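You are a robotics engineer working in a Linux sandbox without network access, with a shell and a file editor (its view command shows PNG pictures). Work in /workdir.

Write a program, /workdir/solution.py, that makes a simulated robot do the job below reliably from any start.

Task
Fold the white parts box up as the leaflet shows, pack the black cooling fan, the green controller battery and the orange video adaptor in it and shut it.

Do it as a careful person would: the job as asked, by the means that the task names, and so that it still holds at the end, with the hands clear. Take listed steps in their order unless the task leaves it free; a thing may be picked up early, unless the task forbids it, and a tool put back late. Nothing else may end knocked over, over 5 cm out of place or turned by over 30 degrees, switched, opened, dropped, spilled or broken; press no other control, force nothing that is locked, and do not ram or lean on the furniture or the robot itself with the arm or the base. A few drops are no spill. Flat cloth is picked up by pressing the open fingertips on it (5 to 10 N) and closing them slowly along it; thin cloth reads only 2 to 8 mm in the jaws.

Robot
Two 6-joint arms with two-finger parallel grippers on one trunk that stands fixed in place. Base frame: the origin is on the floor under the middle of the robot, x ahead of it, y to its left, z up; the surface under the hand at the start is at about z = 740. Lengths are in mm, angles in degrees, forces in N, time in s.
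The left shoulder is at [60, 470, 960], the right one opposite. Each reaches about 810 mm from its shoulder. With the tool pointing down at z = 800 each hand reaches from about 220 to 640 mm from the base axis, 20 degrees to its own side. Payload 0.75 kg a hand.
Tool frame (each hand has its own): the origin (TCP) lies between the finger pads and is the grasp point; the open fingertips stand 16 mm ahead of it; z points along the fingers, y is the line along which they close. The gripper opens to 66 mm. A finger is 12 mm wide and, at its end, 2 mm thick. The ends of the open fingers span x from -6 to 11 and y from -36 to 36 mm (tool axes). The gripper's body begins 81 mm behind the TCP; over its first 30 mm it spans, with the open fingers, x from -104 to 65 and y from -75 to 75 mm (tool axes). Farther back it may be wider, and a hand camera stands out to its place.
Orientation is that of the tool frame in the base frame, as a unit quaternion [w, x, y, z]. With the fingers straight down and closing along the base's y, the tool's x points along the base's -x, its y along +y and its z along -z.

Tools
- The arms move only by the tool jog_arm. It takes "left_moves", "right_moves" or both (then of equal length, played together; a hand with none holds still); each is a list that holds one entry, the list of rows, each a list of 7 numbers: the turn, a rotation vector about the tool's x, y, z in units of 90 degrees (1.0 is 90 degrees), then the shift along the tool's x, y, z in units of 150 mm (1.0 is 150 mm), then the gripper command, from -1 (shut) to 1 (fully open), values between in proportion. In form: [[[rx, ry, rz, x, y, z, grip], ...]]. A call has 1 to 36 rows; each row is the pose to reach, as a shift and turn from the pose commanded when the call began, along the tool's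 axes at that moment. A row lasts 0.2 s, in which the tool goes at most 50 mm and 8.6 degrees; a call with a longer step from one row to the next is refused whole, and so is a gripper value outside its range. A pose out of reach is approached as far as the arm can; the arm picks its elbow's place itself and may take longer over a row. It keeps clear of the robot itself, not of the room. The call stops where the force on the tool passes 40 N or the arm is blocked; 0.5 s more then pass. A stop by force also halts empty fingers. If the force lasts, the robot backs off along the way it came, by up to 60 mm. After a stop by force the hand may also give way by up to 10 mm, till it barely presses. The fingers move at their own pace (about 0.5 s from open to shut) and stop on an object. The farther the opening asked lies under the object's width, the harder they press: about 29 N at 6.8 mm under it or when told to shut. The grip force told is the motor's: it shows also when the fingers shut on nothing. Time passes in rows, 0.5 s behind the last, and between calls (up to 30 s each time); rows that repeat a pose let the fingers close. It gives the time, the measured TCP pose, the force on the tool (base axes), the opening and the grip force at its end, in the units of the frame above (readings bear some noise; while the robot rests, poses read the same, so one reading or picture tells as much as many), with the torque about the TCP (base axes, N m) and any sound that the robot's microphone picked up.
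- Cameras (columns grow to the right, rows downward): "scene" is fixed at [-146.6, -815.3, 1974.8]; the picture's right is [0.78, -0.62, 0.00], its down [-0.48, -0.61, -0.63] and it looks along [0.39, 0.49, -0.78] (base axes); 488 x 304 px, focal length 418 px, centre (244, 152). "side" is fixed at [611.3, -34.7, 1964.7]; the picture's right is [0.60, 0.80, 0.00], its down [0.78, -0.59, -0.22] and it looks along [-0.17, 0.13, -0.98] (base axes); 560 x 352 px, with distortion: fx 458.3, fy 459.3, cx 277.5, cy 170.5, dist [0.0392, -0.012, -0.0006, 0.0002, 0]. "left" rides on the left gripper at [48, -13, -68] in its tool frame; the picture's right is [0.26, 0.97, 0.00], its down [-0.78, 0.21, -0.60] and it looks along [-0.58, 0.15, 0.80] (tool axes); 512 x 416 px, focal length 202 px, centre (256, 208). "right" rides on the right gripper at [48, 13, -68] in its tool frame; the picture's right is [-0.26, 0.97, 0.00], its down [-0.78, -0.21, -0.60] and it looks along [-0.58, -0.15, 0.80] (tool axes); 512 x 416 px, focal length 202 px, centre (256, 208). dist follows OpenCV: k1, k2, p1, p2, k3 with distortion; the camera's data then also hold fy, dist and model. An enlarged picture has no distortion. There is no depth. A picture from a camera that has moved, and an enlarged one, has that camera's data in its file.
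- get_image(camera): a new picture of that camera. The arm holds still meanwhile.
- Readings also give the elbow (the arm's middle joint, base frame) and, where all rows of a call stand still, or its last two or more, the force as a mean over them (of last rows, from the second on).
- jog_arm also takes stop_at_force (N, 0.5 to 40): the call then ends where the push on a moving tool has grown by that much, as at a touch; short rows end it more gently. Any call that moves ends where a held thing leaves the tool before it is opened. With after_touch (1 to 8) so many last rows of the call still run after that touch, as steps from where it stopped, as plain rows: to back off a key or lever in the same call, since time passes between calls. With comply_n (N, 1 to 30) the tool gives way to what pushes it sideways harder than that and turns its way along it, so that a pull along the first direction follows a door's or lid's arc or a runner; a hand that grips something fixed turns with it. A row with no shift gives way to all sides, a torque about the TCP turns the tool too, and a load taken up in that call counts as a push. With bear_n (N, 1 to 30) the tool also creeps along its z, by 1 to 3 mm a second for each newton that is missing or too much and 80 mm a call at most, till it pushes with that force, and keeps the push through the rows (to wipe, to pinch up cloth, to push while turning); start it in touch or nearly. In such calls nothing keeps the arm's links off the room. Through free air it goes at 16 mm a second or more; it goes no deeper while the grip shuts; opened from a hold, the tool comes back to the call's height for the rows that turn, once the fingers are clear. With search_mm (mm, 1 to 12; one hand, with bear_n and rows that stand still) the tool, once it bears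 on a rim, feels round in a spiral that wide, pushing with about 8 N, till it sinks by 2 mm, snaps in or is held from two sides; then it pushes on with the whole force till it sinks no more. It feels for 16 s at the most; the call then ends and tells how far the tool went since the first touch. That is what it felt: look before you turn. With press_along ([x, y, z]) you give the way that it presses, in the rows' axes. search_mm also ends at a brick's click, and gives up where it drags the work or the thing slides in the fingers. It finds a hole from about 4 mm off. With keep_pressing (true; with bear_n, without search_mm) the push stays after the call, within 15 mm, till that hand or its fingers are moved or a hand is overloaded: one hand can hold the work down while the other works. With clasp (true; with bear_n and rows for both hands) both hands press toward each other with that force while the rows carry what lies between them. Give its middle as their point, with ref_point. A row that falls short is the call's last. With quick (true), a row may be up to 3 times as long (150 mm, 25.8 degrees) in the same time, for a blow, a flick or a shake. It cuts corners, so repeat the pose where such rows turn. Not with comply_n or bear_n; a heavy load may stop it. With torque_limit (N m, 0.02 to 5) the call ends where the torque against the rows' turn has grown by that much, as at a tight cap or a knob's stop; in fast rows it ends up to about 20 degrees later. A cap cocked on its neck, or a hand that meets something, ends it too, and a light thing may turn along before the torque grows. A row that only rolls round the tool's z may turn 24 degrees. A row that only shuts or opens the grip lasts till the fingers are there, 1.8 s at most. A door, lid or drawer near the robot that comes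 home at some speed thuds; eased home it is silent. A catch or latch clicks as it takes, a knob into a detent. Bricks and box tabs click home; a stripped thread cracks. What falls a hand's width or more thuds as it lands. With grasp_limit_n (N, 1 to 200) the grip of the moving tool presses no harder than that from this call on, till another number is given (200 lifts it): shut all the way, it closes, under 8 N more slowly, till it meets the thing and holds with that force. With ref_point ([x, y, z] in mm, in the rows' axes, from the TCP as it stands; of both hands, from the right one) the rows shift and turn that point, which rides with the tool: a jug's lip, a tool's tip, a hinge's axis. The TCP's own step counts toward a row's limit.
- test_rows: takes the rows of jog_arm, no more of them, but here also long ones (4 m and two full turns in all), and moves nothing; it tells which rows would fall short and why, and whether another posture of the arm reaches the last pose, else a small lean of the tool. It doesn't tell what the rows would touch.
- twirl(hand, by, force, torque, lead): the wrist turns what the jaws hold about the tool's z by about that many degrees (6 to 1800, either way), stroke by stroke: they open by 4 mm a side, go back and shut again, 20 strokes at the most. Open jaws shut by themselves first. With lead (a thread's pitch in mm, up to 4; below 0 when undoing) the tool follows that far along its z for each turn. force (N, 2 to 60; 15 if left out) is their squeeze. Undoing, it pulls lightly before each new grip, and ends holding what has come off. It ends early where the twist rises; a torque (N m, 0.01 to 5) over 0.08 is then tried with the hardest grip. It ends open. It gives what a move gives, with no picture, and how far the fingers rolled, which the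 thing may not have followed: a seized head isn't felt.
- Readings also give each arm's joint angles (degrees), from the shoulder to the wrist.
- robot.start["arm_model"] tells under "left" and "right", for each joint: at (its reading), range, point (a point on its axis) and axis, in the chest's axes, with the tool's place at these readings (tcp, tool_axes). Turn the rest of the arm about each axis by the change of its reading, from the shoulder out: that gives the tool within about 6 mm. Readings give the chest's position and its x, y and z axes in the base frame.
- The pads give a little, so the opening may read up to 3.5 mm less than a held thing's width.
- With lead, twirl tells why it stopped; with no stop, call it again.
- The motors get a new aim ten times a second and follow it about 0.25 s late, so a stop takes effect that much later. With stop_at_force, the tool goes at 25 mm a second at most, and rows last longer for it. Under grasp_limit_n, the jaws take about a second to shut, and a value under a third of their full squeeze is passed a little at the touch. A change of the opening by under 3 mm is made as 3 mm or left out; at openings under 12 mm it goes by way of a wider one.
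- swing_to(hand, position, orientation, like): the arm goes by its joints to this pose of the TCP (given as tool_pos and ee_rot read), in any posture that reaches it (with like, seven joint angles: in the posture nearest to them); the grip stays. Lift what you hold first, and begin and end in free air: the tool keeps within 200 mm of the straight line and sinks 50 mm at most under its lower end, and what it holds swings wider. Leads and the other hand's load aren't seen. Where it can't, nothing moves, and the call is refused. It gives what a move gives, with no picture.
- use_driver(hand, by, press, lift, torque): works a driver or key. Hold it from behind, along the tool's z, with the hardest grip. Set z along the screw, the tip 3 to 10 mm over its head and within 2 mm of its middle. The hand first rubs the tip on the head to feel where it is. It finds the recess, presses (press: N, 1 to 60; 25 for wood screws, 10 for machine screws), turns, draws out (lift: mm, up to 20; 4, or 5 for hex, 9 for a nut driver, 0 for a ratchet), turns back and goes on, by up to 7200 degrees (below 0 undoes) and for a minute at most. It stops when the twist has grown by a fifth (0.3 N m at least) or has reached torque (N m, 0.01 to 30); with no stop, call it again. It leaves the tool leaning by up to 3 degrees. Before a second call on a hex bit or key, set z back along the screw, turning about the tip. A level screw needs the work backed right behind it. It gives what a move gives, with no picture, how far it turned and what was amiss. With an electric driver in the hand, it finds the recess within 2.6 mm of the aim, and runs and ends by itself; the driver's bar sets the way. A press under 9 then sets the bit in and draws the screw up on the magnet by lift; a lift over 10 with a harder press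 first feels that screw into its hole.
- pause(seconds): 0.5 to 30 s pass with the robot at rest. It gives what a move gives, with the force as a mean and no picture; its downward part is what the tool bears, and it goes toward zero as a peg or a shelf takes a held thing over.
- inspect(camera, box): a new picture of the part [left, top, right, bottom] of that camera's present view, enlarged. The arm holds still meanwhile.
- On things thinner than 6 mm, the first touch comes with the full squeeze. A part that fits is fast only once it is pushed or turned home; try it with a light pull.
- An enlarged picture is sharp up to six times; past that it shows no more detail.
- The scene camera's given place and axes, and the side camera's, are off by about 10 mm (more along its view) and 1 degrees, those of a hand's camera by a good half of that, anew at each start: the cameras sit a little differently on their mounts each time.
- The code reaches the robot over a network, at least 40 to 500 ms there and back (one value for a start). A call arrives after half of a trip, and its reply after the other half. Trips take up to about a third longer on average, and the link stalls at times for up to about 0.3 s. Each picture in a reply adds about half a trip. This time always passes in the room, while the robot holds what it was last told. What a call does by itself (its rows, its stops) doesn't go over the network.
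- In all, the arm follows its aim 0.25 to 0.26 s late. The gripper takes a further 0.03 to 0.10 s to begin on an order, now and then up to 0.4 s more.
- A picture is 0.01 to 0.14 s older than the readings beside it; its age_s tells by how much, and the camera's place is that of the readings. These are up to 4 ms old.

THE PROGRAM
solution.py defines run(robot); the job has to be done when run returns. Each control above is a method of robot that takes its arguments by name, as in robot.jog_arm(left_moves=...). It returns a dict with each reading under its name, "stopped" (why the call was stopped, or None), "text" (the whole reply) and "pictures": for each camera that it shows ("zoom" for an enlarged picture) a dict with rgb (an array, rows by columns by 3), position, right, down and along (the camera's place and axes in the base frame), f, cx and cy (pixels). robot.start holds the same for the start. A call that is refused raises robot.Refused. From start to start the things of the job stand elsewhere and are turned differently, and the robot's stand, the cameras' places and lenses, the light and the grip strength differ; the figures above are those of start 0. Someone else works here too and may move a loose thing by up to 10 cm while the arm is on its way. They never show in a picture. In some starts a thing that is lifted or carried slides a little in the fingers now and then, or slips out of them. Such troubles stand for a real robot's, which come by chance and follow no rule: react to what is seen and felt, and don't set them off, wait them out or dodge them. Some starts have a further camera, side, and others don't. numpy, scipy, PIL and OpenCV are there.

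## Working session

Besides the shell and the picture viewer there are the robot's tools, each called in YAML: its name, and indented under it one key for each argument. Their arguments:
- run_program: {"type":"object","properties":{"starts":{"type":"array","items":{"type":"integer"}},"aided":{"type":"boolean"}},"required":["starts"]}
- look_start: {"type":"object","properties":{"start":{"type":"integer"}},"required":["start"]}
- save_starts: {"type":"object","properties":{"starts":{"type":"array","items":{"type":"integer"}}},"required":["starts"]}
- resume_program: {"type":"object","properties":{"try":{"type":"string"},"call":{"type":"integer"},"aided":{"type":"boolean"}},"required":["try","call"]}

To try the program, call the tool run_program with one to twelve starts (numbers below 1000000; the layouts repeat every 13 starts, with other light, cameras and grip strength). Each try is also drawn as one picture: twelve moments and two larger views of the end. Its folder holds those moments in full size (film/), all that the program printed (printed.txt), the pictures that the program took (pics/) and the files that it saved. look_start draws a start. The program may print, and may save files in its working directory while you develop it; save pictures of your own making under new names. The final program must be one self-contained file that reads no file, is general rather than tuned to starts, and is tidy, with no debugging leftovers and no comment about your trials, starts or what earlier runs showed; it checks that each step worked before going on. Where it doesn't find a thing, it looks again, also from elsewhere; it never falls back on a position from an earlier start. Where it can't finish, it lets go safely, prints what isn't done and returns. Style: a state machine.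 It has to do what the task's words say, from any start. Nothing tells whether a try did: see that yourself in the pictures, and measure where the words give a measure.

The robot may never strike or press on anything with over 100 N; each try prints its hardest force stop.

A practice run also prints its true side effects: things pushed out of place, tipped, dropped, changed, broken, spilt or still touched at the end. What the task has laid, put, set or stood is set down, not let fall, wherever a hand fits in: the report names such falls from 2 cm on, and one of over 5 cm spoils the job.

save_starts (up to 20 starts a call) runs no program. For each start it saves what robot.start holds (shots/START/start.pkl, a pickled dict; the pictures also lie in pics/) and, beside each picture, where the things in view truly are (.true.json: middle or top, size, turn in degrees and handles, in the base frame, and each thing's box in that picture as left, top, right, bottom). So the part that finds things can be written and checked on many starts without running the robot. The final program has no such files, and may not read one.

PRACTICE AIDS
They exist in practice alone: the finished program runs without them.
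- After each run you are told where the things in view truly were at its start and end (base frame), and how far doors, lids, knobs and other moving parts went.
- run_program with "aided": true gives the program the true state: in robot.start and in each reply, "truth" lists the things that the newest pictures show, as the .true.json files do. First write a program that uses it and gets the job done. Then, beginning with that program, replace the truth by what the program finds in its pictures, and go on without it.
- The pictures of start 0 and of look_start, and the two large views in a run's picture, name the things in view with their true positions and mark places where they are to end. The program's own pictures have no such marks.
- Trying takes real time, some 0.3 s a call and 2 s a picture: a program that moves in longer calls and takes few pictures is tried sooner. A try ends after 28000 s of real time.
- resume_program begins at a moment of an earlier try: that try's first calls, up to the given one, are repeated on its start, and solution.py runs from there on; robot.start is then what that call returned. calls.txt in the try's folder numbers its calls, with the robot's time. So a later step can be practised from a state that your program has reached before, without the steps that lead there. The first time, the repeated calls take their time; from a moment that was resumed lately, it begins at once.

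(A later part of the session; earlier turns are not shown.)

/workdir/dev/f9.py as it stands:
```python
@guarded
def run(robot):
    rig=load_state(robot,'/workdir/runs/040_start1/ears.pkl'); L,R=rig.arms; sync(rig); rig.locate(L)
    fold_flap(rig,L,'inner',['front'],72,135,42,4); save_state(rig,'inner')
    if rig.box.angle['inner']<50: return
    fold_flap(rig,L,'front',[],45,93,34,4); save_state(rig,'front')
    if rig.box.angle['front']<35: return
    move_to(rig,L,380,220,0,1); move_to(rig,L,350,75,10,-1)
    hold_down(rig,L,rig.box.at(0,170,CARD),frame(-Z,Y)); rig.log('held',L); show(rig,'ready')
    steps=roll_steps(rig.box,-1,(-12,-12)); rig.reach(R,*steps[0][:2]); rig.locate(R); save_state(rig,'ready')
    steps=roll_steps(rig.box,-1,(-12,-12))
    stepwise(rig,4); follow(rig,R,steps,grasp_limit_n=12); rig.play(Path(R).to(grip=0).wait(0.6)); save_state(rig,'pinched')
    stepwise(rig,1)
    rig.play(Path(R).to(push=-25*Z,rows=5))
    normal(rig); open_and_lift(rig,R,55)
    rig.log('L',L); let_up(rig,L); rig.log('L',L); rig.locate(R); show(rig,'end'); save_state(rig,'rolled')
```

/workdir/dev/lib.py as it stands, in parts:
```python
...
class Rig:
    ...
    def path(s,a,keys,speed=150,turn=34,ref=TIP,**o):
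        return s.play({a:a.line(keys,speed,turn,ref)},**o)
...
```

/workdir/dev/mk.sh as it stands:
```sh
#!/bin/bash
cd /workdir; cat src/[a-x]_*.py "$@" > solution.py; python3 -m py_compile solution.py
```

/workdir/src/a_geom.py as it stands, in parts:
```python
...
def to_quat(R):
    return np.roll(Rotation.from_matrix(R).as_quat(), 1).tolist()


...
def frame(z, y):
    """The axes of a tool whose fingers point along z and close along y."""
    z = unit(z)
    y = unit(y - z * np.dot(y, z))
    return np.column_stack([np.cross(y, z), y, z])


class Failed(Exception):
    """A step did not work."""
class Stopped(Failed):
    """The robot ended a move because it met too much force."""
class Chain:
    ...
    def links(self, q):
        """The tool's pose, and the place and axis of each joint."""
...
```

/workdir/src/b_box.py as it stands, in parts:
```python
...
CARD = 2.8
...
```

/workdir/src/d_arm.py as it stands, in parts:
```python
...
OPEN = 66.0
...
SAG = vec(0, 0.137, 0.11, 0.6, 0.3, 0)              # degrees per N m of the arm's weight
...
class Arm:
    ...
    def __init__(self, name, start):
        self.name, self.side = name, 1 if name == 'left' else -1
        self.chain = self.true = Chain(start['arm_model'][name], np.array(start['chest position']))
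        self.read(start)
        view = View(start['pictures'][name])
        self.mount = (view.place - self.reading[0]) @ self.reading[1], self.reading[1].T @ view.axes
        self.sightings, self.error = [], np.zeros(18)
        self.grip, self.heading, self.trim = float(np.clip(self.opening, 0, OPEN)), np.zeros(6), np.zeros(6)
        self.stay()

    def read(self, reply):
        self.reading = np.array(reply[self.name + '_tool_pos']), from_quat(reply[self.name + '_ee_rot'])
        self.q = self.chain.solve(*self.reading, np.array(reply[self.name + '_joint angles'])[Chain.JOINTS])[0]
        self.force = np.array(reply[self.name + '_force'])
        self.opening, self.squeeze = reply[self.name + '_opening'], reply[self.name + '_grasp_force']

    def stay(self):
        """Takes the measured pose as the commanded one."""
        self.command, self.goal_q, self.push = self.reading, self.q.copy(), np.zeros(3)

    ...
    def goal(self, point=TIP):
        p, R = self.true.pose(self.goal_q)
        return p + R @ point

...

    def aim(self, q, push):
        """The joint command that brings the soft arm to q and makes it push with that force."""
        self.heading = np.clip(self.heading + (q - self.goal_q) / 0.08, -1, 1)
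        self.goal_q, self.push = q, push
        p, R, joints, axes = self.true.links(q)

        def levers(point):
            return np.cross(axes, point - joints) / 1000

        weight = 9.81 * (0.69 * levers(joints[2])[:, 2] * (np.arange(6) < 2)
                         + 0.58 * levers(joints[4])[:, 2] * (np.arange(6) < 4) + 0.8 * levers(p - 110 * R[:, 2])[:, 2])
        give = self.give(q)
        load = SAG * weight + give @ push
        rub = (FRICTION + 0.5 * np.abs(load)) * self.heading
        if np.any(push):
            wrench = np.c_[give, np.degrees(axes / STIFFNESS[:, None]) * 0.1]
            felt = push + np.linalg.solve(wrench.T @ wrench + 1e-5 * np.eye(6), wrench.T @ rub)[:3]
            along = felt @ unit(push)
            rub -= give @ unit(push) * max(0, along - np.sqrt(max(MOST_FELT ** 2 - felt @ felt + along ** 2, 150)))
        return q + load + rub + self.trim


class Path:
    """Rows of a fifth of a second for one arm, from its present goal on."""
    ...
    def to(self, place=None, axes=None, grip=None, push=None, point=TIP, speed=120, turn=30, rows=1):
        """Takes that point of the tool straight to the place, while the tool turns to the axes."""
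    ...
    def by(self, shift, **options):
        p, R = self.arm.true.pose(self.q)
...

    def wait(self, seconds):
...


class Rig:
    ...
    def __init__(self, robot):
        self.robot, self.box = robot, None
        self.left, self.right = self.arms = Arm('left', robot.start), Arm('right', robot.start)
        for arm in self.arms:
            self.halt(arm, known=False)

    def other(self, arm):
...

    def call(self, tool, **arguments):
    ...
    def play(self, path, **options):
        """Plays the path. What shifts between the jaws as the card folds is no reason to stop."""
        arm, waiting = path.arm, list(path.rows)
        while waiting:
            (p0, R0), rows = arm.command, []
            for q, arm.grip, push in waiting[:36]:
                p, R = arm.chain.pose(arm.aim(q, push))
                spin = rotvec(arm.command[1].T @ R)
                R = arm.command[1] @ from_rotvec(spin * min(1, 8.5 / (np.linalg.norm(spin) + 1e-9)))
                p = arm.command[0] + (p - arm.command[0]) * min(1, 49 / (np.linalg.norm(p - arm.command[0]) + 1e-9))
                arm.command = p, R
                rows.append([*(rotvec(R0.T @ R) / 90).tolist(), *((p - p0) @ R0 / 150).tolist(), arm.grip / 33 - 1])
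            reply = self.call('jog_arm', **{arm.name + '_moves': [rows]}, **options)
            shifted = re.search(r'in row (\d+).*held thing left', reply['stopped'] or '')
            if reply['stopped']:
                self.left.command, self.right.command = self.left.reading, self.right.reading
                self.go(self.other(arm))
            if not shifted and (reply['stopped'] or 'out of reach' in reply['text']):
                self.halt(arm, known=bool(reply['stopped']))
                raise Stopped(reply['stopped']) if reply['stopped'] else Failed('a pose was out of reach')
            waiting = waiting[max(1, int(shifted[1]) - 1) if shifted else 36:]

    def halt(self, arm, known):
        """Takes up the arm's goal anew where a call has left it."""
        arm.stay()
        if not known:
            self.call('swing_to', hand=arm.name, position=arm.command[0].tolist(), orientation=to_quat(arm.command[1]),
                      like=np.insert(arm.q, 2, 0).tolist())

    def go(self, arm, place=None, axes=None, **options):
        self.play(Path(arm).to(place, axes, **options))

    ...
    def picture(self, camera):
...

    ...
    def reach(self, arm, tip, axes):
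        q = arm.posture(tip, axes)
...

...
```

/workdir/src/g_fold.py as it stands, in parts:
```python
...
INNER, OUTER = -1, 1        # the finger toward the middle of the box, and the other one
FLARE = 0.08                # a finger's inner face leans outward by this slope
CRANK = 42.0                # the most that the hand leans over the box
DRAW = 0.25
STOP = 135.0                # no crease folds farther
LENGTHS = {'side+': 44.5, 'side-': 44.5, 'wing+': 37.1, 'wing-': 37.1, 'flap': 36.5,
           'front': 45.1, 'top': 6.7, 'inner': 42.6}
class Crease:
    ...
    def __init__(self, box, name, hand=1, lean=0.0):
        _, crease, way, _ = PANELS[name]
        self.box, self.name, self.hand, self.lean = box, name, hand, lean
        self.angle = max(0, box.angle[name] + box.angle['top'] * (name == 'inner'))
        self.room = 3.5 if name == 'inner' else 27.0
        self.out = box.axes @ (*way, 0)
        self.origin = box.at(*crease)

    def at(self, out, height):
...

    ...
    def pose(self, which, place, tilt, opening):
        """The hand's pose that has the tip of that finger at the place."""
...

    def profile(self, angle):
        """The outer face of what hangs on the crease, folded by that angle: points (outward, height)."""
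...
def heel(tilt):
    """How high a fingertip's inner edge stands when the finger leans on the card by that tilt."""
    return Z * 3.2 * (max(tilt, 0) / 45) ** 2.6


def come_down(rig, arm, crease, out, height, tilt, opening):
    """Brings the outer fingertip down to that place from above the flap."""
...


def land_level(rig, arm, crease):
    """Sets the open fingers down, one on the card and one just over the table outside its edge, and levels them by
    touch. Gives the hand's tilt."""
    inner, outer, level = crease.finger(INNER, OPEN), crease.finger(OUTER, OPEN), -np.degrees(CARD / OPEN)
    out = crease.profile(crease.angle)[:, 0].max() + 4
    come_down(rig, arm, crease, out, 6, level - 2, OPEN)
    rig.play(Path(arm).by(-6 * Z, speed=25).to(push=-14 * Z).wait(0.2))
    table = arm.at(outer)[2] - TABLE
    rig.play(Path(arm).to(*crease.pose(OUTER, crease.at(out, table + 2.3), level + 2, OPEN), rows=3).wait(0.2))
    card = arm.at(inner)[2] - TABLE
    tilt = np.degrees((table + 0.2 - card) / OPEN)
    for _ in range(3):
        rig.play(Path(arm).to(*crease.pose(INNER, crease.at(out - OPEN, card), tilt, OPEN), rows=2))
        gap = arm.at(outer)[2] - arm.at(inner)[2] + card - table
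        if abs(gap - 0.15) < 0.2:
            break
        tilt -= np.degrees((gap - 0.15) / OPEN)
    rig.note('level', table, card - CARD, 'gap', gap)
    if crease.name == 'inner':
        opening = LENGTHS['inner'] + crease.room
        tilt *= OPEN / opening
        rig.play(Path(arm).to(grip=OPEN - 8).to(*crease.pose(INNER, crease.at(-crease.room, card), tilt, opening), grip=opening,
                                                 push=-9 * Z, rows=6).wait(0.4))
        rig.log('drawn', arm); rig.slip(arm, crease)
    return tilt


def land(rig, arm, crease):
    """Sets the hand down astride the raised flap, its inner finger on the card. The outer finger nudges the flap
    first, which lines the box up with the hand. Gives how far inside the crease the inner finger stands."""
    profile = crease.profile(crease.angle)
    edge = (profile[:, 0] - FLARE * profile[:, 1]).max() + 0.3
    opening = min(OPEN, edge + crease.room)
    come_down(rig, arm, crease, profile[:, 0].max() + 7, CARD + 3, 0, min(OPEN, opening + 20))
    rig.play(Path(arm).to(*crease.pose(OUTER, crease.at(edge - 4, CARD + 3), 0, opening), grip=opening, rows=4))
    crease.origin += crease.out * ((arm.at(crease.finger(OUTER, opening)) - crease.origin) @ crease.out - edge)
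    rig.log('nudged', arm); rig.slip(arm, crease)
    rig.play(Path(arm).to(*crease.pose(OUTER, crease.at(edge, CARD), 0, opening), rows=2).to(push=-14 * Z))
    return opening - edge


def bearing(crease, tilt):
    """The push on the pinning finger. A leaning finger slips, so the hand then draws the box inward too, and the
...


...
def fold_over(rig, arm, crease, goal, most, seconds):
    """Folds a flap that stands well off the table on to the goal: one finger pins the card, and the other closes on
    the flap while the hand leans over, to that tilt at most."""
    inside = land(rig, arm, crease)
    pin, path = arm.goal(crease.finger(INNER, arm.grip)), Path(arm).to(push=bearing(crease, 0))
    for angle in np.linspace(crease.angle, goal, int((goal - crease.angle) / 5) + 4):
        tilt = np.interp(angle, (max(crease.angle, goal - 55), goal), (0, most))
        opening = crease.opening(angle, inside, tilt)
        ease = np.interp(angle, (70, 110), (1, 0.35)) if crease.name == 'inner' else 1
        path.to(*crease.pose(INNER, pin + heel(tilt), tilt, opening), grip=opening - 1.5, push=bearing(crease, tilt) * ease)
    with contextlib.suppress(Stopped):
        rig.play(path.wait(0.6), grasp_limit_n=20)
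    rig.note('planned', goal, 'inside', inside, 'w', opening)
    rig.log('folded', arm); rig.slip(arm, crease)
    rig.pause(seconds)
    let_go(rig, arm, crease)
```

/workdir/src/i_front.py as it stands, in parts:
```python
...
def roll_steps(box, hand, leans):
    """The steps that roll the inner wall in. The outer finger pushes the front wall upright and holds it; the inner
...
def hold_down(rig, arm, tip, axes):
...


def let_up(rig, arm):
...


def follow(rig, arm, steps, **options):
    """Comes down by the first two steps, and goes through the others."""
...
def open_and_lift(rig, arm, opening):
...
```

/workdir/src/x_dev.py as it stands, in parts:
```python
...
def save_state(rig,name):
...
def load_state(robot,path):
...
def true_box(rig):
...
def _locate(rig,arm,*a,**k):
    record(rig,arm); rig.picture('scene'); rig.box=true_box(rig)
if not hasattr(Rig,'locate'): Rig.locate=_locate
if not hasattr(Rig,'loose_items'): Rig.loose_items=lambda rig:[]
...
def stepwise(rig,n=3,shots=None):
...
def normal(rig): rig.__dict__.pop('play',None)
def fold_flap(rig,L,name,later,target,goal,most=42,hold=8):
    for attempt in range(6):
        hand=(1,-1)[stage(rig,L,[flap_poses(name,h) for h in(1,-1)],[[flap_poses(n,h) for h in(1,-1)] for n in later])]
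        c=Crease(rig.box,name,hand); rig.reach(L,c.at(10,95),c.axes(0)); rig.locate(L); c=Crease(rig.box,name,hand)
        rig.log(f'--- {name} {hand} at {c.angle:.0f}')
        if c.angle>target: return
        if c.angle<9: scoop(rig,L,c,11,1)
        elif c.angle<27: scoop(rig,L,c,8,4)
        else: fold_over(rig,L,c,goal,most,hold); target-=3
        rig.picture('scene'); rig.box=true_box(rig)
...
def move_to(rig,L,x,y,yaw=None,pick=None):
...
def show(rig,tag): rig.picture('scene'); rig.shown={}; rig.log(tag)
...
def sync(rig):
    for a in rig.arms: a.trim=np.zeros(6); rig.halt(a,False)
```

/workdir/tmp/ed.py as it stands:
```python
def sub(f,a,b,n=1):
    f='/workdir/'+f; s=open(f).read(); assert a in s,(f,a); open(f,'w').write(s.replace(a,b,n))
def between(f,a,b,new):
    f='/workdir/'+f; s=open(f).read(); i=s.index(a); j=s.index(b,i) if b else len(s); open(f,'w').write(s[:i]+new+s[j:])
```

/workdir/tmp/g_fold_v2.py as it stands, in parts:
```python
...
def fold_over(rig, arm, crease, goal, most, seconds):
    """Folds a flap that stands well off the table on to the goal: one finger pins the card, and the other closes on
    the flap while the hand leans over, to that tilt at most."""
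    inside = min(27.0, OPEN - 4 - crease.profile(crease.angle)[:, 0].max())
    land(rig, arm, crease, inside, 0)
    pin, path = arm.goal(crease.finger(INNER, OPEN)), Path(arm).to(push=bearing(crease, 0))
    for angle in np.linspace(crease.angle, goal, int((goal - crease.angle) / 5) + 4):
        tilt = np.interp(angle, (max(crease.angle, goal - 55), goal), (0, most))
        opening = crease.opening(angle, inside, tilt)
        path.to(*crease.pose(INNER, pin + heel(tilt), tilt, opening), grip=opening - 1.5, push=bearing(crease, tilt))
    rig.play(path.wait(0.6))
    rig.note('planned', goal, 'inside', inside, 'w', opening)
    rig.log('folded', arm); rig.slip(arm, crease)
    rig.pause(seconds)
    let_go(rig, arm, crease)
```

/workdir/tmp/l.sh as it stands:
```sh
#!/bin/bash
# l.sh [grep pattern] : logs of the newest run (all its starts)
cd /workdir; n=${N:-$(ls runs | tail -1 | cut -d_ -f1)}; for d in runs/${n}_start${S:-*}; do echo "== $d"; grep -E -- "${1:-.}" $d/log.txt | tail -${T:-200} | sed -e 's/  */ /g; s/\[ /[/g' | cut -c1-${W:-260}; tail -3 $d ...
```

```bash
cd /workdir; cat > tmp/e.py <<'EOF'
exec(open('/workdir/tmp/ed.py').read())
sub('src/g_fold.py','''        ease = np.interp(angle, (70, 110), (1, 0.35)) if crease.name == 'inner' else 1
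        path.to(*crease.pose(INNER, pin + heel(tilt), tilt, opening), grip=opening - 1.5, push=bearing(crease, tilt) * ease)
''','''        path.to(*crease.pose(INNER, pin + heel(tilt), tilt, opening), grip=opening - 1.5, push=bearing(crease, tilt))
''')
sub('src/g_fold.py',"rig.play(path.wait(0.6), grasp_limit_n=20)","rig.play(path.wait(0.6))")
sub('src/g_fold.py',"self.room = 3.5 if name == 'inner' else 27.0","self.room = 3.5 if name == 'inner' and self.angle < STEEP else 27.0")
sub('src/g_fold.py',"DRAW = 0.25\n","DRAW = 0.25\nSTEEP = 27.0                # from this angle on, a flap's edge slides up a closing finger\n")
sub('src/g_fold.py','''    out = crease.profile(crease.angle)[:, 0].max() + 4
    come_down(rig, arm, crease, out, 6, level - 2, OPEN)
''','''    profile = crease.profile(crease.angle)
    out = profile[:, 0].max() + 4
    come_down(rig, arm, crease, out, 6, level - 2, OPEN)
    if crease.name == 'front':
        out = (profile[:, 0] - FLARE * profile[:, 1]).max()
        rig.go(arm, *crease.pose(OUTER, crease.at(out - 1, 6), level - 2, OPEN), rows=2)
''')
sub('dev/f9.py',"72,135,42,4","76,146,42,4")
EOF
python3 tmp/e.py; dev/mk.sh dev/f9.py
```

```text
(no output)
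```

resume_program:
  try: "040_start1"
  call: 332
  aided: true

```text
start 1: the program ran to its end; ended at 932 s after 136 calls; force stops 1, the hardest at 40 N; side effects: none; picture: runs/062_start1/film.png
truly, at the start (base frame, mm): white parts box middle [445.0, 85.0, 741.0], turned 8.0 degrees; black cooling fan middle [330.0, -191.0, 748.0], turned -58.0 degrees; white parts box inside top [445.0, 86.0, 743.0], turned 8.0 degrees; green controller battery middle [455.0, -177.0, 748.0], turned 96.0 degrees; orange video adaptor middle [597.0, -122.0, 748.0], turned -104.0 degrees; white parts box left side middle [337.0, 69.0, 741.0], turned to 0.0 degrees (shut 90.0, open 0.0); white parts box left back ear middle [323.0, 167.0, 741.0], turned to 0.0 degrees (shut 90.0, open 0.0); white parts box left front ear middle [351.0, -32.0, 741.0], turned to -0.0 degrees (shut 90.0, open 0.0); white parts box back wall middle [431.0, 183.0, 741.0], turned to -0.0 degrees (shut 90.0, open 0.0); white parts box front wall middle [459.0, -14.0, 741.0], turned to -0.0 degrees (shut 90.0, open 0.0); white parts box wall top middle [463.0, -39.0, 741.0], turned to -0.0 degrees (shut 90.0, open 0.0); white parts box left lid wing middle [319.0, 265.0, 741.0], turned to 0.0 degrees (shut 90.0, open 0.0); white parts box inner wall middle [466.0, -65.0, 741.0], turned to 0.0 degrees (shut 90.0, open 0.0); white parts box lid middle [418.0, 276.0, 741.0], turned to 0.0 degrees (shut 90.0, open 0.0); white parts box right side middle [553.0, 100.0, 741.0], turned to 0.0 degrees (shut 90.0, open 0.0); white parts box right back ear middle [539.0, 198.0, 741.0], turned to 0.0 degrees (shut 90.0, open 0.0)
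truly, at the end (base frame, mm): white parts box middle [464.0, 362.0, 742.0], turned -26.0 degrees; black cooling fan middle [330.0, -191.0, 748.0], turned -58.0 degrees; white parts box inside top [464.0, 363.0, 743.0], turned -26.0 degrees; green controller battery middle [455.0, -177.0, 748.0], turned 96.0 degrees; orange video adaptor middle [597.0, -122.0, 748.0], turned -104.0 degrees; white parts box inner wall middle [403.0, 240.0, 762.0], turned to 67.9 degrees (shut 90.0, open 0.0); white parts box wall top middle [408.0, 250.0, 742.0], turned to 1.4 degrees (shut 90.0, open 0.0); white parts box front wall middle [420.0, 273.0, 741.0], turned to 0.0 degrees (shut 90.0, open 0.0); white parts box right front ear middle [486.0, 257.0, 770.0], turned to 67.2 degrees (shut 90.0, open 0.0); white parts box left front ear middle [367.0, 316.0, 770.0], turned to 67.6 degrees (shut 90.0, open 0.0); white parts box right side middle [546.0, 321.0, 763.0], turned to 75.7 degrees (shut 90.0, open 0.0); white parts box left side middle [381.0, 403.0, 764.0], turned to 76.0 degrees (shut 90.0, open 0.0); white parts box left back ear middle [438.0, 463.0, 769.0], turned to 75.5 degrees (shut 90.0, open 0.0); white parts box right back ear middle [563.0, 406.0, 769.0], turned to 66.8 degrees (shut 90.0, open 0.0); white parts box back wall middle [508.0, 451.0, 742.0], turned to -0.0 degrees (shut 90.0, open 0.0); white parts box lid middle [549.0, 535.0, 742.0], turned to 0.0 degrees (shut 90.0, open 0.0)
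truly, parts that move: white parts box left side turns from 90 (shut) to 0 (open) degrees: 0 at the start, 0 to 76.1 on the way, 76 at the end; white parts box left back ear turns from 90 (shut) to 0 (open) degrees: 0 at the start, 0 to 76.5 on the way, 75.5 at the end; white parts box left front ear turns from 90 (shut) to 0 (open) degrees: -0 at the start, -0 to 68.5 on the way, 67.6 at the end; white parts box back wall turns from 90 (shut) to 0 (open) degrees: -0 at the start, -0.3 to 0.1 on the way, -0 at the end; white parts box front wall turns from 90 (shut) to 0 (open) degrees: -0 at the start, -0.3 to 0.2 on the way, 0 at the end; white parts box wall top turns from 90 (shut) to 0 (open) degrees: -0 at the start, -0.5 to 8.6 on the way, 1.4 at the end; white parts box left lid wing turns from 90 (shut) to 0 (open) degrees: 0 at the start, 0 to 0.3 on the way, 0.3 at the end; white parts box inner wall turns from 90 (shut) to 0 (open) degrees: 0 at the start, 0 to 116.4 on the way, 67.9 at the end
```

```bash
cd /workdir; tmp/l.sh | tail -n +12
```

```text
720s #353 nudged: [429, 285, 742] -24 | l e[-1.3 1.6 -2.8] F[6 -5 -3] w43.9 g0.0
720s A inside 3.0 z 3.0 tilt -0.0
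727s #355 closed: [430, 285, 742] -24 | l e[-0.9 1.3 -1.5] F[1 -2 22] w43.4 g7.8
735s planned [63.1 42. 42.1] inside 4.8
735s A inside 0.4 z 3.6 tilt 42.6
735s #356 cranked: [429, 287, 742] -24 inner=56 | l e[-1.9 0.4 -2.5] F[2 -6 16] w39.8 g5.1
738s #357 released: [429, 287, 742] -25 inner=29 | l e[0.3 0.1 1.3] F[0 -1 -6] w66.1 g0.1
740s #361 --- inner -1 at 28: [429, 287, 742] -25 
744s #363 nudged: [429, 288, 742] -25 | l e[-0.7 -1.2 0.4] F[9 -8 -6] w66.1 g0.1
744s A inside 29.8 z 6.2 tilt -0.1
 !! stopped in row 28 (left hand): the force on the tool passed its limit at 40 N (the readings are from after the stop); th F[7.3 0.2 6.2] [-0.3 -0.1 -0.1]
752s planned 146 inside 27.0 w 15.7
752s #366 folded: [442, 309, 741] -25 top=4 inner=83 | l e[0. 0. 0.] F[4 1 6] w16.4 g10.6
752s A inside -0.3 z 17.2 tilt 35.1
760s #368 released: [443, 312, 742] -25 inner=44 | l e[-3.4 -2.8 4.3] F[0 0 -6] w66.1 g0.1
762s #372 --- inner -1 at 44: [443, 312, 742] -25 
766s #374 nudged: [443, 313, 742] -26 | l e[-1.4 -3.3 2.6] F[5 -4 -4] w55.3 g0.2
766s A inside 26.1 z 8.7 tilt -0.4
774s planned 146 inside 27.0 w 15.7
774s #376 folded: [449, 326, 742] -26 top=9 inner=110 | l e[-3.9 -1.1 -2.9] F[-8 0 8] w13.0 g0.9
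774s A inside 8.6 z 3.5 tilt 41.9
782s #378 released: [448, 327, 742] -26 inner=63 | l e[-2.6 -2.7 1.7] F[0 -1 -6] w65.7 g0.2
784s #382 --- inner -1 at 65: [448, 327, 742] -26 
788s #384 nudged: [448, 327, 742] -26 | l e[-1.8 -3. 0.8] F[4 -4 -2] w43.2 g0.7
788s A inside 27.4 z 6.8 tilt -0.5
795s planned 146 inside 27.0 w 15.7
795s #386 folded: [451, 336, 742] -26 inner=116 | l e[-4.1 -1.8 -2.7] F[-8 0 8] w14.0 g0.0
795s A inside 14.1 z 3.4 tilt 42.1
803s #388 released: [451, 336, 742] -26 inner=68 | l e[-3.2 -4. 3.1] F[0 0 -6] w66.1 g0.1
804s #392 --- inner -1 at 69: [451, 336, 742] -26 
804s saved inner after call 392
806s #395 --- front -1 at 0: [451, 336, 742] -26 
816s level -1.5 -1.2 gap -0.1
822s #403 closed: [451, 335, 742] -26 top=3 inner=84 | l e[0.6 4.2 -0.1] F[5 -1 12] w50.4 g8.7
826s #404 released: [453, 340, 742] -26 inner=68 | l e[-2.8 -4.3 2.3] F[1 -1 -6] w64.3 g0.0
828s #408 --- front -1 at 0: [453, 340, 742] -26 
838s level -1.5 -1.4 gap 0.1
844s #416 closed: [453, 339, 742] -26 inner=84 | l e[-0. 4.2 0. ] F[0 3 11] w49.7 g9.1
848s #417 released: [455, 343, 742] -26 inner=68 | l e[-1.6 -4.8 3.4] F[0 0 -6] w66.1 g0.0
849s #421 --- front -1 at 0: [455, 343, 742] -26 
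859s level -1.3 -1.1 gap 0.1
865s #429 closed: [454, 342, 742] -26 inner=84 | l e[-0.2 4.5 -0.2] F[4 1 10] w49.1 g8.7
870s #430 released: [457, 349, 742] -26 inner=68 | l e[-1.7 -3.8 3.2] F[2 0 -6] w66.1 g0.1
871s #434 --- front -1 at 0: [457, 349, 742] -26 
881s level -1.4 -1.4 gap -0.2
887s #442 closed: [457, 348, 742] -26 inner=84 | l e[0.2 5.6 -0.4] F[-2 4 14] w51.7 g9.0
891s #443 released: [459, 352, 742] -26 inner=68 | l e[-2.6 -4.6 3.8] F[-1 0 -7] w63.9 g0.0
892s #447 --- front -1 at 0: [459, 352, 742] -26 
902s level -1.4 -1.3 gap -0.0
908s #454 closed: [459, 351, 742] -26 inner=84 | l e[0.8 4.7 -0.2] F[-4 5 15] w49.9 g8.3
911s #455 released: [462, 357, 742] -26 inner=68 | l e[-2.4 -4.3 1.5] F[0 -1 -7] w66.1 g0.0
912s #459 --- front -1 at 0: [462, 357, 742] -26 
921s level -1.2 -1.5 gap -0.0
927s #466 closed: [461, 356, 742] -26 inner=84 | l e[1.1 4.8 0.1] F[0 3 16] w51.1 g8.7
932s #467 released: [464, 362, 742] -26 inner=68 | l e[-0.9 -4.4 3.1] F[0 -1 -6] w64.3 g0.0
932s saved front after call 468
```

```bash
cd /workdir; cat > tmp/e.py <<'EOF'
exec(open('/workdir/tmp/ed.py').read())
sub('src/g_fold.py',"STEEP = 27.0","STEEP = 32.0")
sub('src/x_dev.py',"elif c.angle<27","elif c.angle<STEEP")
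between('src/d_arm.py',"            if reply['stopped']:\n","    def go(self",'''            if shifted:
                self.left.command, self.right.command = self.left.reading, self.right.reading
                self.go(self.other(arm))
            elif reply['stopped'] or 'out of reach' in reply['text']:
                self.restate(arm)
                arm.stay()
                if reply['stopped']:
                    self.restate(self.other(arm))
                    self.go(self.other(arm))
                raise Stopped(reply['stopped']) if reply['stopped'] else Failed('a pose was out of reach')
            waiting = waiting[max(1, int(shifted[1]) - 1) if shifted else 36:]

    def restate(self, arm):
        """Makes the commanded pose known again: the rows of a move count from it, and no reading tells it."""
        arm.command = arm.chain.pose(arm.aim(arm.q, np.zeros(3), keep=False))
        self.call('swing_to', hand=arm.name, position=arm.command[0].tolist(), orientation=to_quat(arm.command[1]),
                  like=np.insert(arm.q, 2, 0).tolist())

''')
sub('src/d_arm.py',"self.halt(arm, known=False)","self.restate(arm)")
sub('src/d_arm.py',"                self.restate(arm)\n                arm.stay()\n","                arm.stay()\n                self.restate(arm)\n")
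sub('src/d_arm.py','''    def aim(self, q, push):
        """The joint command that brings the soft arm to q and makes it push with that force."""
        self.heading = np.clip(self.heading + (q - self.goal_q) / 0.08, -1, 1)
        self.goal_q, self.push = q, push
        p, R, joints, axes = self.true.links(q)

        def levers(point):
            return np.cross(axes, point - joints) / 1000

        weight = 9.81 * (0.69 * levers(joints[2])[:, 2] * (np.arange(6) < 2)
                         + 0.58 * levers(joints[4])[:, 2] * (np.arange(6) < 4) + 0.8 * levers(p - 110 * R[:, 2])[:, 2])
        give = self.give(q)
        load = SAG * weight + give @ push
''','''    def sag(self, q):
        """By how many degrees each joint gives under the arm's weight."""
        p, R, joints, axes = self.true.links(q)
        masses = ((0.69, joints[2], 2), (0.58, joints[4], 4), (0.8, p - 110 * R[:, 2], 6))
        return SAG * 9.81e-3 * sum(mass * np.cross(axes, point - joints)[:, 2] * (np.arange(6) < count)
                                   for mass, point, count in masses)

    def aim(self, q, push):
        """The joint command that brings the soft arm to q and makes it push with that force."""
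        self.heading = np.clip(self.heading + (q - self.goal_q) / 0.08, -1, 1)
        self.goal_q, self.push = q, push
        axes, give = self.true.links(q)[3], self.give(q)
        load = self.sag(q) + give @ push
''')
sub('src/d_arm.py',"arm.aim(arm.q, np.zeros(3), keep=False)","arm.q + arm.sag(arm.q)")
sub('src/d_arm.py',"self.command, self.goal_q, self.push = self.reading, self.q.copy(), np.zeros(3)","self.goal_q, self.push, self.trim = self.q.copy(), np.zeros(3), np.zeros(6)")
sub('src/d_arm.py',"self.grip, self.heading, self.trim = float(np.clip(self.opening, 0, OPEN)), np.zeros(6), np.zeros(6)","self.grip, self.heading, self.command = float(np.clip(self.opening, 0, OPEN)), np.zeros(6), self.reading")
sub('src/x_dev.py',"a.trim=np.zeros(6); rig.halt(a,False)","a.stay(); rig.restate(a)")
sub('src/x_dev.py',"        rig.picture('scene'); rig.box=true_box(rig)\ndef do_ears","        rig.picture('scene'); rig.box=true_box(rig); save_state(rig,f'{name}{attempt}')\ndef do_ears")
EOF
python3 tmp/e.py; dev/mk.sh dev/f9.py
```

```text
(no output)
```

resume_program:
  try: "040_start1"
  call: 332
  aided: true

```text
start 1: the program ran to its end; ended at 810 s after 61 calls; force stops 0; side effects: none; picture: runs/063_start1/film.png
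truly, at the start (base frame, mm): white parts box middle [445.0, 85.0, 741.0], turned 8.0 degrees; black cooling fan middle [330.0, -191.0, 748.0], turned -58.0 degrees; white parts box inside top [445.0, 86.0, 743.0], turned 8.0 degrees; green controller battery middle [455.0, -177.0, 748.0], turned 96.0 degrees; orange video adaptor middle [597.0, -122.0, 748.0], turned -104.0 degrees; white parts box left side middle [337.0, 69.0, 741.0], turned to 0.0 degrees (shut 90.0, open 0.0); white parts box left back ear middle [323.0, 167.0, 741.0], turned to 0.0 degrees (shut 90.0, open 0.0); white parts box left front ear middle [351.0, -32.0, 741.0], turned to -0.0 degrees (shut 90.0, open 0.0); white parts box back wall middle [431.0, 183.0, 741.0], turned to -0.0 degrees (shut 90.0, open 0.0); white parts box front wall middle [459.0, -14.0, 741.0], turned to -0.0 degrees (shut 90.0, open 0.0); white parts box wall top middle [463.0, -39.0, 741.0], turned to -0.0 degrees (shut 90.0, open 0.0); white parts box left lid wing middle [319.0, 265.0, 741.0], turned to 0.0 degrees (shut 90.0, open 0.0); white parts box inner wall middle [466.0, -65.0, 741.0], turned to 0.0 degrees (shut 90.0, open 0.0); white parts box lid middle [418.0, 276.0, 741.0], turned to 0.0 degrees (shut 90.0, open 0.0); white parts box right side middle [553.0, 100.0, 741.0], turned to 0.0 degrees (shut 90.0, open 0.0); white parts box right back ear middle [539.0, 198.0, 741.0], turned to 0.0 degrees (shut 90.0, open 0.0)
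truly, at the end (base frame, mm): white parts box middle [446.0, 342.0, 742.0], turned -24.0 degrees; black cooling fan middle [330.0, -191.0, 748.0], turned -58.0 degrees; white parts box inside top [447.0, 343.0, 743.0], turned -24.0 degrees; green controller battery middle [455.0, -177.0, 748.0], turned 96.0 degrees; orange video adaptor middle [597.0, -122.0, 748.0], turned -104.0 degrees; white parts box inner wall middle [393.0, 223.0, 768.0], turned to 41.0 degrees (shut 90.0, open 0.0); white parts box wall top middle [395.0, 228.0, 744.0], turned to 39.8 degrees (shut 90.0, open 0.0); white parts box right front ear middle [473.0, 238.0, 770.0], turned to 68.2 degrees (shut 90.0, open 0.0); white parts box front wall middle [406.0, 251.0, 742.0], turned to -0.1 degrees (shut 90.0, open 0.0); white parts box left front ear middle [352.0, 293.0, 770.0], turned to 68.5 degrees (shut 90.0, open 0.0); white parts box right side middle [530.0, 304.0, 764.0], turned to 75.7 degrees (shut 90.0, open 0.0); white parts box left side middle [363.0, 379.0, 764.0], turned to 76.0 degrees (shut 90.0, open 0.0); white parts box left back ear middle [417.0, 442.0, 769.0], turned to 75.9 degrees (shut 90.0, open 0.0); white parts box right back ear middle [544.0, 389.0, 769.0], turned to 67.1 degrees (shut 90.0, open 0.0); white parts box back wall middle [487.0, 432.0, 741.0], turned to 0.0 degrees (shut 90.0, open 0.0); red test plug middle [445.0, -362.0, 745.0], turned 90.0 degrees
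truly, parts that move: white parts box left side turns from 90 (shut) to 0 (open) degrees: 0 at the start, 0 to 76.1 on the way, 76 at the end; white parts box left back ear turns from 90 (shut) to 0 (open) degrees: 0 at the start, 0 to 76.5 on the way, 75.9 at the end; white parts box left front ear turns from 90 (shut) to 0 (open) degrees: -0 at the start, -0 to 70.7 on the way, 68.5 at the end; white parts box back wall turns from 90 (shut) to 0 (open) degrees: -0 at the start, -0 to 0.1 on the way, 0 at the end; white parts box front wall turns from 90 (shut) to 0 (open) degrees: -0 at the start, -0.3 to -0 on the way, -0.1 at the end; white parts box wall top turns from 90 (shut) to 0 (open) degrees: -0 at the start, -0.6 to 67.2 on the way, 39.8 at the end; white parts box left lid wing turns from 90 (shut) to 0 (open) degrees: 0 at the start, 0 to 0.3 on the way, 0.3 at the end; white parts box inner wall turns from 90 (shut) to 0 (open) degrees: 0 at the start, 0 to 70.8 on the way, 41 at the end
```

```bash
cd /workdir; tmp/l.sh | tail -n +15
```

```text
727s #355 closed: [430, 286, 742] -24 | l e[-0.6 1.6 -1.3] F[1 -1 20] w42.7 g4.6
735s planned [63.5 42. 41.5] inside 4.2
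735s A inside -0.7 z 3.7 tilt 42.8
735s #356 cranked: [430, 289, 742] -25 inner=57 | l e[-2.5 0.5 -2.7] F[-4 -2 14] w38.2 g8.6
739s #357 released: [429, 290, 742] -25 inner=30 | l e[0.2 0.6 1.7] F[0 0 -6] w66.1 g0.0
739s saved inner1 after call 358
740s #361 --- inner -1 at 29: [429, 290, 742] -25 
744s #363 nudged: [430, 293, 742] -25 | l e[-1.2 0.2 -0. ] F[7 -6 -4] w40.1 g0.4
744s A inside 4.1 z 5.8 tilt -0.1
752s #365 closed: [430, 293, 742] -25 | l e[-0.8 1.7 -1.2] F[1 -2 20] w39.2 g6.7
760s planned [77.3 42. 36.8] inside 5.0
760s A inside -0.3 z 4.0 tilt 42.6
760s #366 cranked: [431, 297, 742] -25 inner=68 | l e[-1.3 0.7 -2.3] F[-6 2 9] w33.8 g5.0
764s #367 released: [430, 298, 742] -25 inner=38 | l e[-0.1 0.6 0.7] F[1 -1 -7] w66.1 g0.1
764s saved inner2 after call 368
766s #371 --- inner -1 at 38: [430, 298, 742] -25 
770s #373 nudged: [430, 300, 742] -25 | l e[-1. -1.2 0.4] F[7 -8 -6] w59.9 g0.4
770s A inside 27.8 z 6.2 tilt -0.1
778s planned 146 inside 27.0 w 15.7
778s #375 folded: [434, 309, 741] -25 top=55 inner=71 | l e[-3.8 -1.6 -2.9] F[-8 0 9] w13.9 g0.1
778s A inside 14.0 z 3.1 tilt 42.5
786s #377 released: [433, 311, 742] -25 top=28 inner=41 | l e[-0.7 0.8 -0. ] F[0 0 -5] w65.9 g0.0
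786s saved inner3 after call 378
787s #381 --- inner -1 at 68: [433, 311, 742] -25 
791s #383 nudged: [433, 312, 742] -25 | l e[-1.8 0.1 -1.7] F[7 -7 -5] w41.0 g0.1
791s A inside 29.4 z 4.2 tilt -0.0
 !! stopped in row 22 (left hand): the held thing left the tool; the commanded pose is now the measured one F[-0.6 -0.8 1.9] [0.3 0.6 0.6]
800s planned 146 inside 27.0 w 15.7
800s #387 folded: [445, 337, 742] -25 top=59 inner=58 | l e[2.3 5.5 -2.4] F[-6 1 3] w13.0 g1.1
800s A inside 6.6 z 3.9 tilt 42.5
808s #389 released: [446, 342, 742] -24 top=40 inner=41 | l e[5.8 1.2 4.8] F[1 0 -6] w66.1 g0.1
808s saved inner4 after call 390
810s #393 --- inner -1 at 81: [446, 342, 742] -24 
810s saved inner after call 393
```

```bash
cd /workdir; cat > tmp/e.py <<'EOF'
exec(open('/workdir/tmp/ed.py').read())
between('src/d_arm.py',"            if shifted:\n","            waiting = waiting[",'''            if reply['stopped']:
                self.restate(self.other(arm))
                self.go(self.other(arm))
            if reply['stopped'] or 'out of reach' in reply['text']:
                self.restate(arm)
                if not shifted:
                    arm.stay()
                    raise Stopped(reply['stopped']) if reply['stopped'] else Failed('a pose was out of reach')
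''')
sub('src/g_fold.py',"self.room = 3.5 if name == 'inner' and self.angle < STEEP else 27.0","self.room = 3.5 if name == 'inner' and self.angle < 50 else 27.0 if self.angle < 50 else 45.0")
sub('src/g_fold.py',"return Z * 3.2 * (max(tilt, 0) / 45) ** 2.6","return Z * 2.6 * (max(tilt, 0) / 45) ** 2.6")
sub('src/g_fold.py','''    rig.play(Path(arm).to(*crease.pose(OUTER, crease.at(edge, CARD), 0, opening), rows=2).to(push=-14 * Z))
''','''    rig.play(Path(arm).to(*crease.pose(OUTER, crease.at(edge, CARD), 0, opening), rows=2).to(push=-14 * Z))
    rig.play(Path(arm).by(Z * np.clip((arm.at() - arm.goal())[2], -2, 2)))
''')
EOF
python3 tmp/e.py; cat > dev/f10.py <<'EOF'
@guarded
def run(robot):
    rig=load_state(robot,'/workdir/runs/063_start1/inner.pkl'); L,R=rig.arms; sync(rig); rig.locate(L)
    move_to(rig,L,420,260,-20,1)
    fold_flap(rig,L,'front',[],45,93,34,4); save_state(rig,'front')
    if rig.box.angle['front']<35: return
    move_to(rig,L,380,220,0,1); move_to(rig,L,350,75,10,-1)
    hold_down(rig,L,rig.box.at(0,170,CARD),frame(-Z,Y)); rig.log('held',L); show(rig,'ready')
    steps=roll_steps(rig.box,-1,(-12,-12)); rig.reach(R,*steps[0][:2]); rig.locate(R); save_state(rig,'ready')
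    steps=roll_steps(rig.box,-1,(-12,-12))
    stepwise(rig,4); follow(rig,R,steps,grasp_limit_n=12); rig.play(Path(R).to(grip=0).wait(0.6)); save_state(rig,'pinched')
    stepwise(rig,1)
    rig.play(Path(R).to(push=-25*Z,rows=5))
    normal(rig); open_and_lift(rig,R,55)
    rig.log('L',L); let_up(rig,L); rig.log('L',L); rig.locate(R); show(rig,'end'); save_state(rig,'rolled')
EOF
dev/mk.sh dev/f10.py
```

```text
(no output)
```

resume_program:
  try: "063_start1"
  call: 393
  aided: true

```text
start 1: the program ran to its end; ended at 954 s after 82 calls; force stops 0; side effects: none; picture: runs/064_start1/film.png
truly, at the start (base frame, mm): white parts box middle [445.0, 85.0, 741.0], turned 8.0 degrees; black cooling fan middle [330.0, -191.0, 748.0], turned -58.0 degrees; white parts box inside top [445.0, 86.0, 743.0], turned 8.0 degrees; green controller battery middle [455.0, -177.0, 748.0], turned 96.0 degrees; orange video adaptor middle [597.0, -122.0, 748.0], turned -104.0 degrees; white parts box left side middle [337.0, 69.0, 741.0], turned to 0.0 degrees (shut 90.0, open 0.0); white parts box left back ear middle [323.0, 167.0, 741.0], turned to 0.0 degrees (shut 90.0, open 0.0); white parts box left front ear middle [351.0, -32.0, 741.0], turned to -0.0 degrees (shut 90.0, open 0.0); white parts box back wall middle [431.0, 183.0, 741.0], turned to -0.0 degrees (shut 90.0, open 0.0); white parts box front wall middle [459.0, -14.0, 741.0], turned to -0.0 degrees (shut 90.0, open 0.0); white parts box wall top middle [463.0, -39.0, 741.0], turned to -0.0 degrees (shut 90.0, open 0.0); white parts box left lid wing middle [319.0, 265.0, 741.0], turned to 0.0 degrees (shut 90.0, open 0.0); white parts box inner wall middle [466.0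, -65.0, 741.0], turned to 0.0 degrees (shut 90.0, open 0.0); white parts box lid middle [418.0, 276.0, 741.0], turned to 0.0 degrees (shut 90.0, open 0.0); white parts box right side middle [553.0, 100.0, 741.0], turned to 0.0 degrees (shut 90.0, open 0.0); white parts box right back ear middle [539.0, 198.0, 741.0], turned to 0.0 degrees (shut 90.0, open 0.0)
truly, at the end (base frame, mm): white parts box middle [332.0, 75.0, 742.0], turned 9.0 degrees; black cooling fan middle [330.0, -191.0, 748.0], turned -58.0 degrees; white parts box inside top [332.0, 77.0, 743.0], turned 9.0 degrees; green controller battery middle [455.0, -177.0, 748.0], turned 96.0 degrees; orange video adaptor middle [597.0, -122.0, 748.0], turned -104.0 degrees; white parts box inner wall middle [345.0, -5.0, 794.0], turned to 62.3 degrees (shut 90.0, open 0.0); white parts box wall top middle [348.0, -26.0, 782.0], turned to 40.3 degrees (shut 90.0, open 0.0); white parts box front wall middle [346.0, -13.0, 760.0], turned to 54.6 degrees (shut 90.0, open 0.0); white parts box right front ear middle [406.0, 8.0, 768.0], turned to 81.0 degrees (shut 90.0, open 0.0); white parts box lid middle [302.0, 266.0, 741.0], turned to 0.1 degrees (shut 90.0, open 0.0); white parts box left front ear middle [283.0, -11.0, 768.0], turned to 81.0 degrees (shut 90.0, open 0.0); white parts box back wall middle [317.0, 173.0, 742.0], turned to -0.1 degrees (shut 90.0, open 0.0); white parts box right back ear middle [385.0, 168.0, 767.0], turned to 66.8 degrees (shut 90.0, open 0.0); white parts box right side middle [421.0, 89.0, 764.0], turned to 80.7 degrees (shut 90.0, open 0.0); white parts box left back ear middle [255.0, 143.0, 768.0], turned to 75.4 degrees (shut 90.0, open 0.0); white parts box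 right lid wing middle [399.0, 284.0, 742.0], turned to 0.4 degrees (shut 90.0, open 0.0)
truly, parts that move: white parts box left side turns from 90 (shut) to 0 (open) degrees: 0 at the start, 0 to 89.2 on the way, 86.6 at the end; white parts box left back ear turns from 90 (shut) to 0 (open) degrees: 0 at the start, 0 to 76.5 on the way, 75.4 at the end; white parts box left front ear turns from 90 (shut) to 0 (open) degrees: -0 at the start, -0 to 123.5 on the way, 81 at the end; white parts box back wall turns from 90 (shut) to 0 (open) degrees: -0 at the start, -2.2 to 0.6 on the way, -0.1 at the end; white parts box front wall turns from 90 (shut) to 0 (open) degrees: -0 at the start, -0.3 to 98 on the way, 54.6 at the end; white parts box wall top turns from 90 (shut) to 0 (open) degrees: -0 at the start, -0.6 to 69 on the way, 40.3 at the end; white parts box left lid wing turns from 90 (shut) to 0 (open) degrees: 0 at the start, 0 to 0.4 on the way, 0.4 at the end; white parts box inner wall turns from 90 (shut) to 0 (open) degrees: 0 at the start, 0 to 111.7 on the way, 62.3 at the end
```

```bash
cd /workdir; tmp/l.sh
```

```text
== runs/064_start1
823s #402 slid: [421, 263, 741] -20 side+=81
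827s #405 --- front -1 at 0: [421, 263, 741] -20 
835s level -1.3 -0.9 gap 0.1
837s #411 closed: [421, 261, 741] -20 top=42 | l e[-0.8 -0.1 -0.2] F[-5 5 18] w59.8 g8.7
843s planned [52.1 41.9 56. ] inside 9.8
843s A inside -1.3 z 3.5 tilt 43.0
843s #412 cranked: [422, 270, 741] -20 side+=78 front ear+=74 front ear-=77 front=42 top=69 inner=35 | l e[-2.3 2.9 -3.8] F[1 -8 18] w45.5 g8.3
847s #413 released: [421, 271, 742] -20 front ear+=68 front ear-=69 front=19 top=40 inner=39 | l e[-0.1 -0.3 1.8] F[0 -1 -6] w65.5 g0.0
847s saved front0 after call 414
848s #417 --- front -1 at 19: [421, 271, 742] -20 
852s #419 nudged: [422, 274, 742] -20 | l e[-0.4 0.4 -0.2] F[9 -7 -5] w65.5 g0.1
852s A inside 20.7 z 5.5 tilt 0.0
861s #422 closed: [422, 274, 741] -20 front=21 | l e[-0.3 1.4 -0.2] F[0 1 25] w64.3 g5.1
870s planned [78.9 42. 51.6] inside 20.7
870s A inside -0.4 z 4.6 tilt 42.5
870s #423 cranked: [430, 300, 741] -19 side+=73 side-=73 front ear+=80 front ear-=80 front=64 top=50 inner=34 | l e[3. 9.3 -2.8] F[-6 0 6] w40.0 g5.4
874s #424 released: [429, 301, 742] -19 front ear+=68 front ear-=69 front=37 top=40 inner=36 | l e[-0.5 1.3 -0.6] F[1 1 -7] w65.5 g0.0
874s saved front1 after call 425
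875s #428 --- front -1 at 37: [429, 301, 742] -19 
880s #430 nudged: [430, 304, 741] -19 | l e[0.7 0.4 0.6] F[7 -6 -5] w65.5 g0.2
880s A inside 29.6 z 6.4 tilt 0.0
886s planned 93 inside 27.0 w 44.4
886s #433 folded: [430, 307, 741] -19 front ear+=125 front ear-=124 front=98 top=32 inner=34 | l e[0.2 4.4 -0.5] F[-9 -1 13] w42.5 g1.4
886s A inside 29.0 z 2.6 tilt 34.6
894s #435 released: [429, 308, 742] -19 side-=71 front ear+=75 front ear-=74 front=54 top=34 | l e[0.6 -0.1 0.6] F[0 0 -6] w66.1 g0.1
894s saved front2 after call 436
896s #439 --- front -1 at 54: [429, 308, 742] -19 
896s saved front after call 439
907s #444 slid: [383, 225, 741] 0 side+=80 front ear+=80 front=52
918s #449 slid: [340, 80, 742] 11 side-=80 front ear-=80
925s #452 held: [340, 80, 742] 11 | l e[-1.2 2. -1.3] F[-1 1 18] w0.0 g21.1
925s #453 ready: [340, 80, 742] 11 side+=80 side-=80 front ear+=80 front ear-=80 back ear+=67 back ear-=75
928s saved ready after call 456
930s #457 step: [340, 80, 742] 11 front=51 top=34 inner=34 | r e[-2.2 1.4 -1.6] F[-6 -5 3] w66.1 g0.0 || e[-1.1 2. -1.3] F[-1 1 19]
931s #458 step: [340, 80, 742] 11 | r e[-2.1 1.5 -2. ] F[1 0 3] w66.1 g0.1 || e[-1.1 2. -1.3] F[-1 0 21]
933s #459 step: [340, 80, 742] 11 t1 front ear+=82 front ear-=82 front=64 | r e[-2.1 1. -0.5] F[-1 -2 -2] w66.1 g0.1 || e[-1.1 2. -1.3] F[0 0 21]
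934s #460 step: [340, 80, 742] 11 front ear+=99 front ear-=99 front=92 | r e[-2.3 0. -0.8] F[-5 -13 4] w66.1 g0.0 || e[-1.1 2.1 -1.3] F[0 -1 20]
936s #461 step: [341, 80, 741] 11 front ear+=88 front ear-=88 front=85 top=32 inner=44 | r e[-1.4 4.1 5.4] F[-6 -12 10] w52.7 g10.3 || e[-1.1 2.5 -1.4] F[2 0 20]
938s #462 step: [341, 80, 741] 11 top=27 inner=72 | r e[-1.4 6.8 8. ] F[-2 -1 8] w47.2 g11.1 || e[-1.1 2.3 -1.3] F[0 1 22]
939s #463 step: [341, 80, 742] 11 front=88 top=22 inner=88 | r e[-2.1 12.4 13.7] F[-4 1 8] w44.5 g9.1 || e[-1.1 2.2 -1.3] F[1 0 22]
941s #464 step: [341, 80, 742] 11 side-=82 top=25 inner=94 back=-2 | r e[-3. 15.6 13. ] F[8 18 2] w42.1 g10.3 || e[-1.2 2.1 -1.3] F[0 0 22]
942s #465 step: [340, 79, 742] 11 top=29 inner=92 | r e[-4. 14.7 11.6] F[6 15 0] w41.8 g10.4 || e[-1.5 1.6 -1.3] F[1 -1 22]
942s saved pinched after call 465
944s #466 step: [338, 78, 742] 10 top=31 inner=94 lid=2 | r e[-6.3 13.3 8.9] F[4 8 2] w40.3 g10.9 || e[-1.9 0.8 -1.3] F[0 -2 20]
945s #467 step: [336, 77, 742] 10 side-=84 top=33 inner=100 | r e[-8.3 10.9 3.5] F[4 11 5] w37.3 g9.6 || e[-2.4 0.1 -1.2] F[0 -2 20]
946s #468 step: [334, 76, 742] 10 top=38 inner=105 | r e[-10.2 7.6 -1.6] F[5 12 7] w32.8 g8.5 || e[-3.1 -0.8 -1.2] F[0 -2 19]
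947s #469 step: [333, 75, 742] 9 side-=86 top=43 inner=108 | r e[-12.1 4.7 -6. ] F[3 9 1] w28.1 g9.9 || e[-3.5 -1.3 -1.1] F[0 -2 20]
948s #470 step: [332, 75, 743] 9 front ear+=90 front ear-=90 top=51 inner=112 | r e[-12.1 0.7 -8.9] F[3 10 1] w20.9 g5.7 || e[-3.6 -1.5 -1.1] F[0 -3 20]
951s #471 L: [332, 75, 742] 9 front ear+=81 front ear-=81 front=55 top=40 inner=62 | l e[-3.6 -1.4 -1.1] F[0 -2 20] w0.0 g20.4
953s #472 L: [332, 75, 742] 9 | l e[0.3 -0.9 2.3] F[0 0 -6] w0.0 g21.2
953s #475 end: [332, 75, 742] 9 side+=81 front ear+=81 front ear-=81 back ear+=67 back ear-=75 front=55 top=40 inner=62
953s saved rolled after call 475
```

```bash
cd /workdir; cat > dev/f11.py <<'EOF'
@guarded
def run(robot):
    rig=load_state(robot,'/workdir/runs/064_start1/ready.pkl'); L,R=rig.arms
    steps=roll_steps(rig.box,-1,(-12,-12))
    stepwise(rig,2,lambda:R.grip<50); follow(rig,R,steps,grasp_limit_n=200); rig.play(Path(R).to(grip=0).wait(0.6),grasp_limit_n=12); save_state(rig,'pinched')
    stepwise(rig,1)
    rig.play(Path(R).to(push=-25*Z,rows=5))
    normal(rig); open_and_lift(rig,R,55)
    rig.log('L',L); let_up(rig,L); rig.log('L',L); rig.locate(R); show(rig,'end'); save_state(rig,'rolled')
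EOF
dev/mk.sh dev/f11.py
```

```text
(no output)
```

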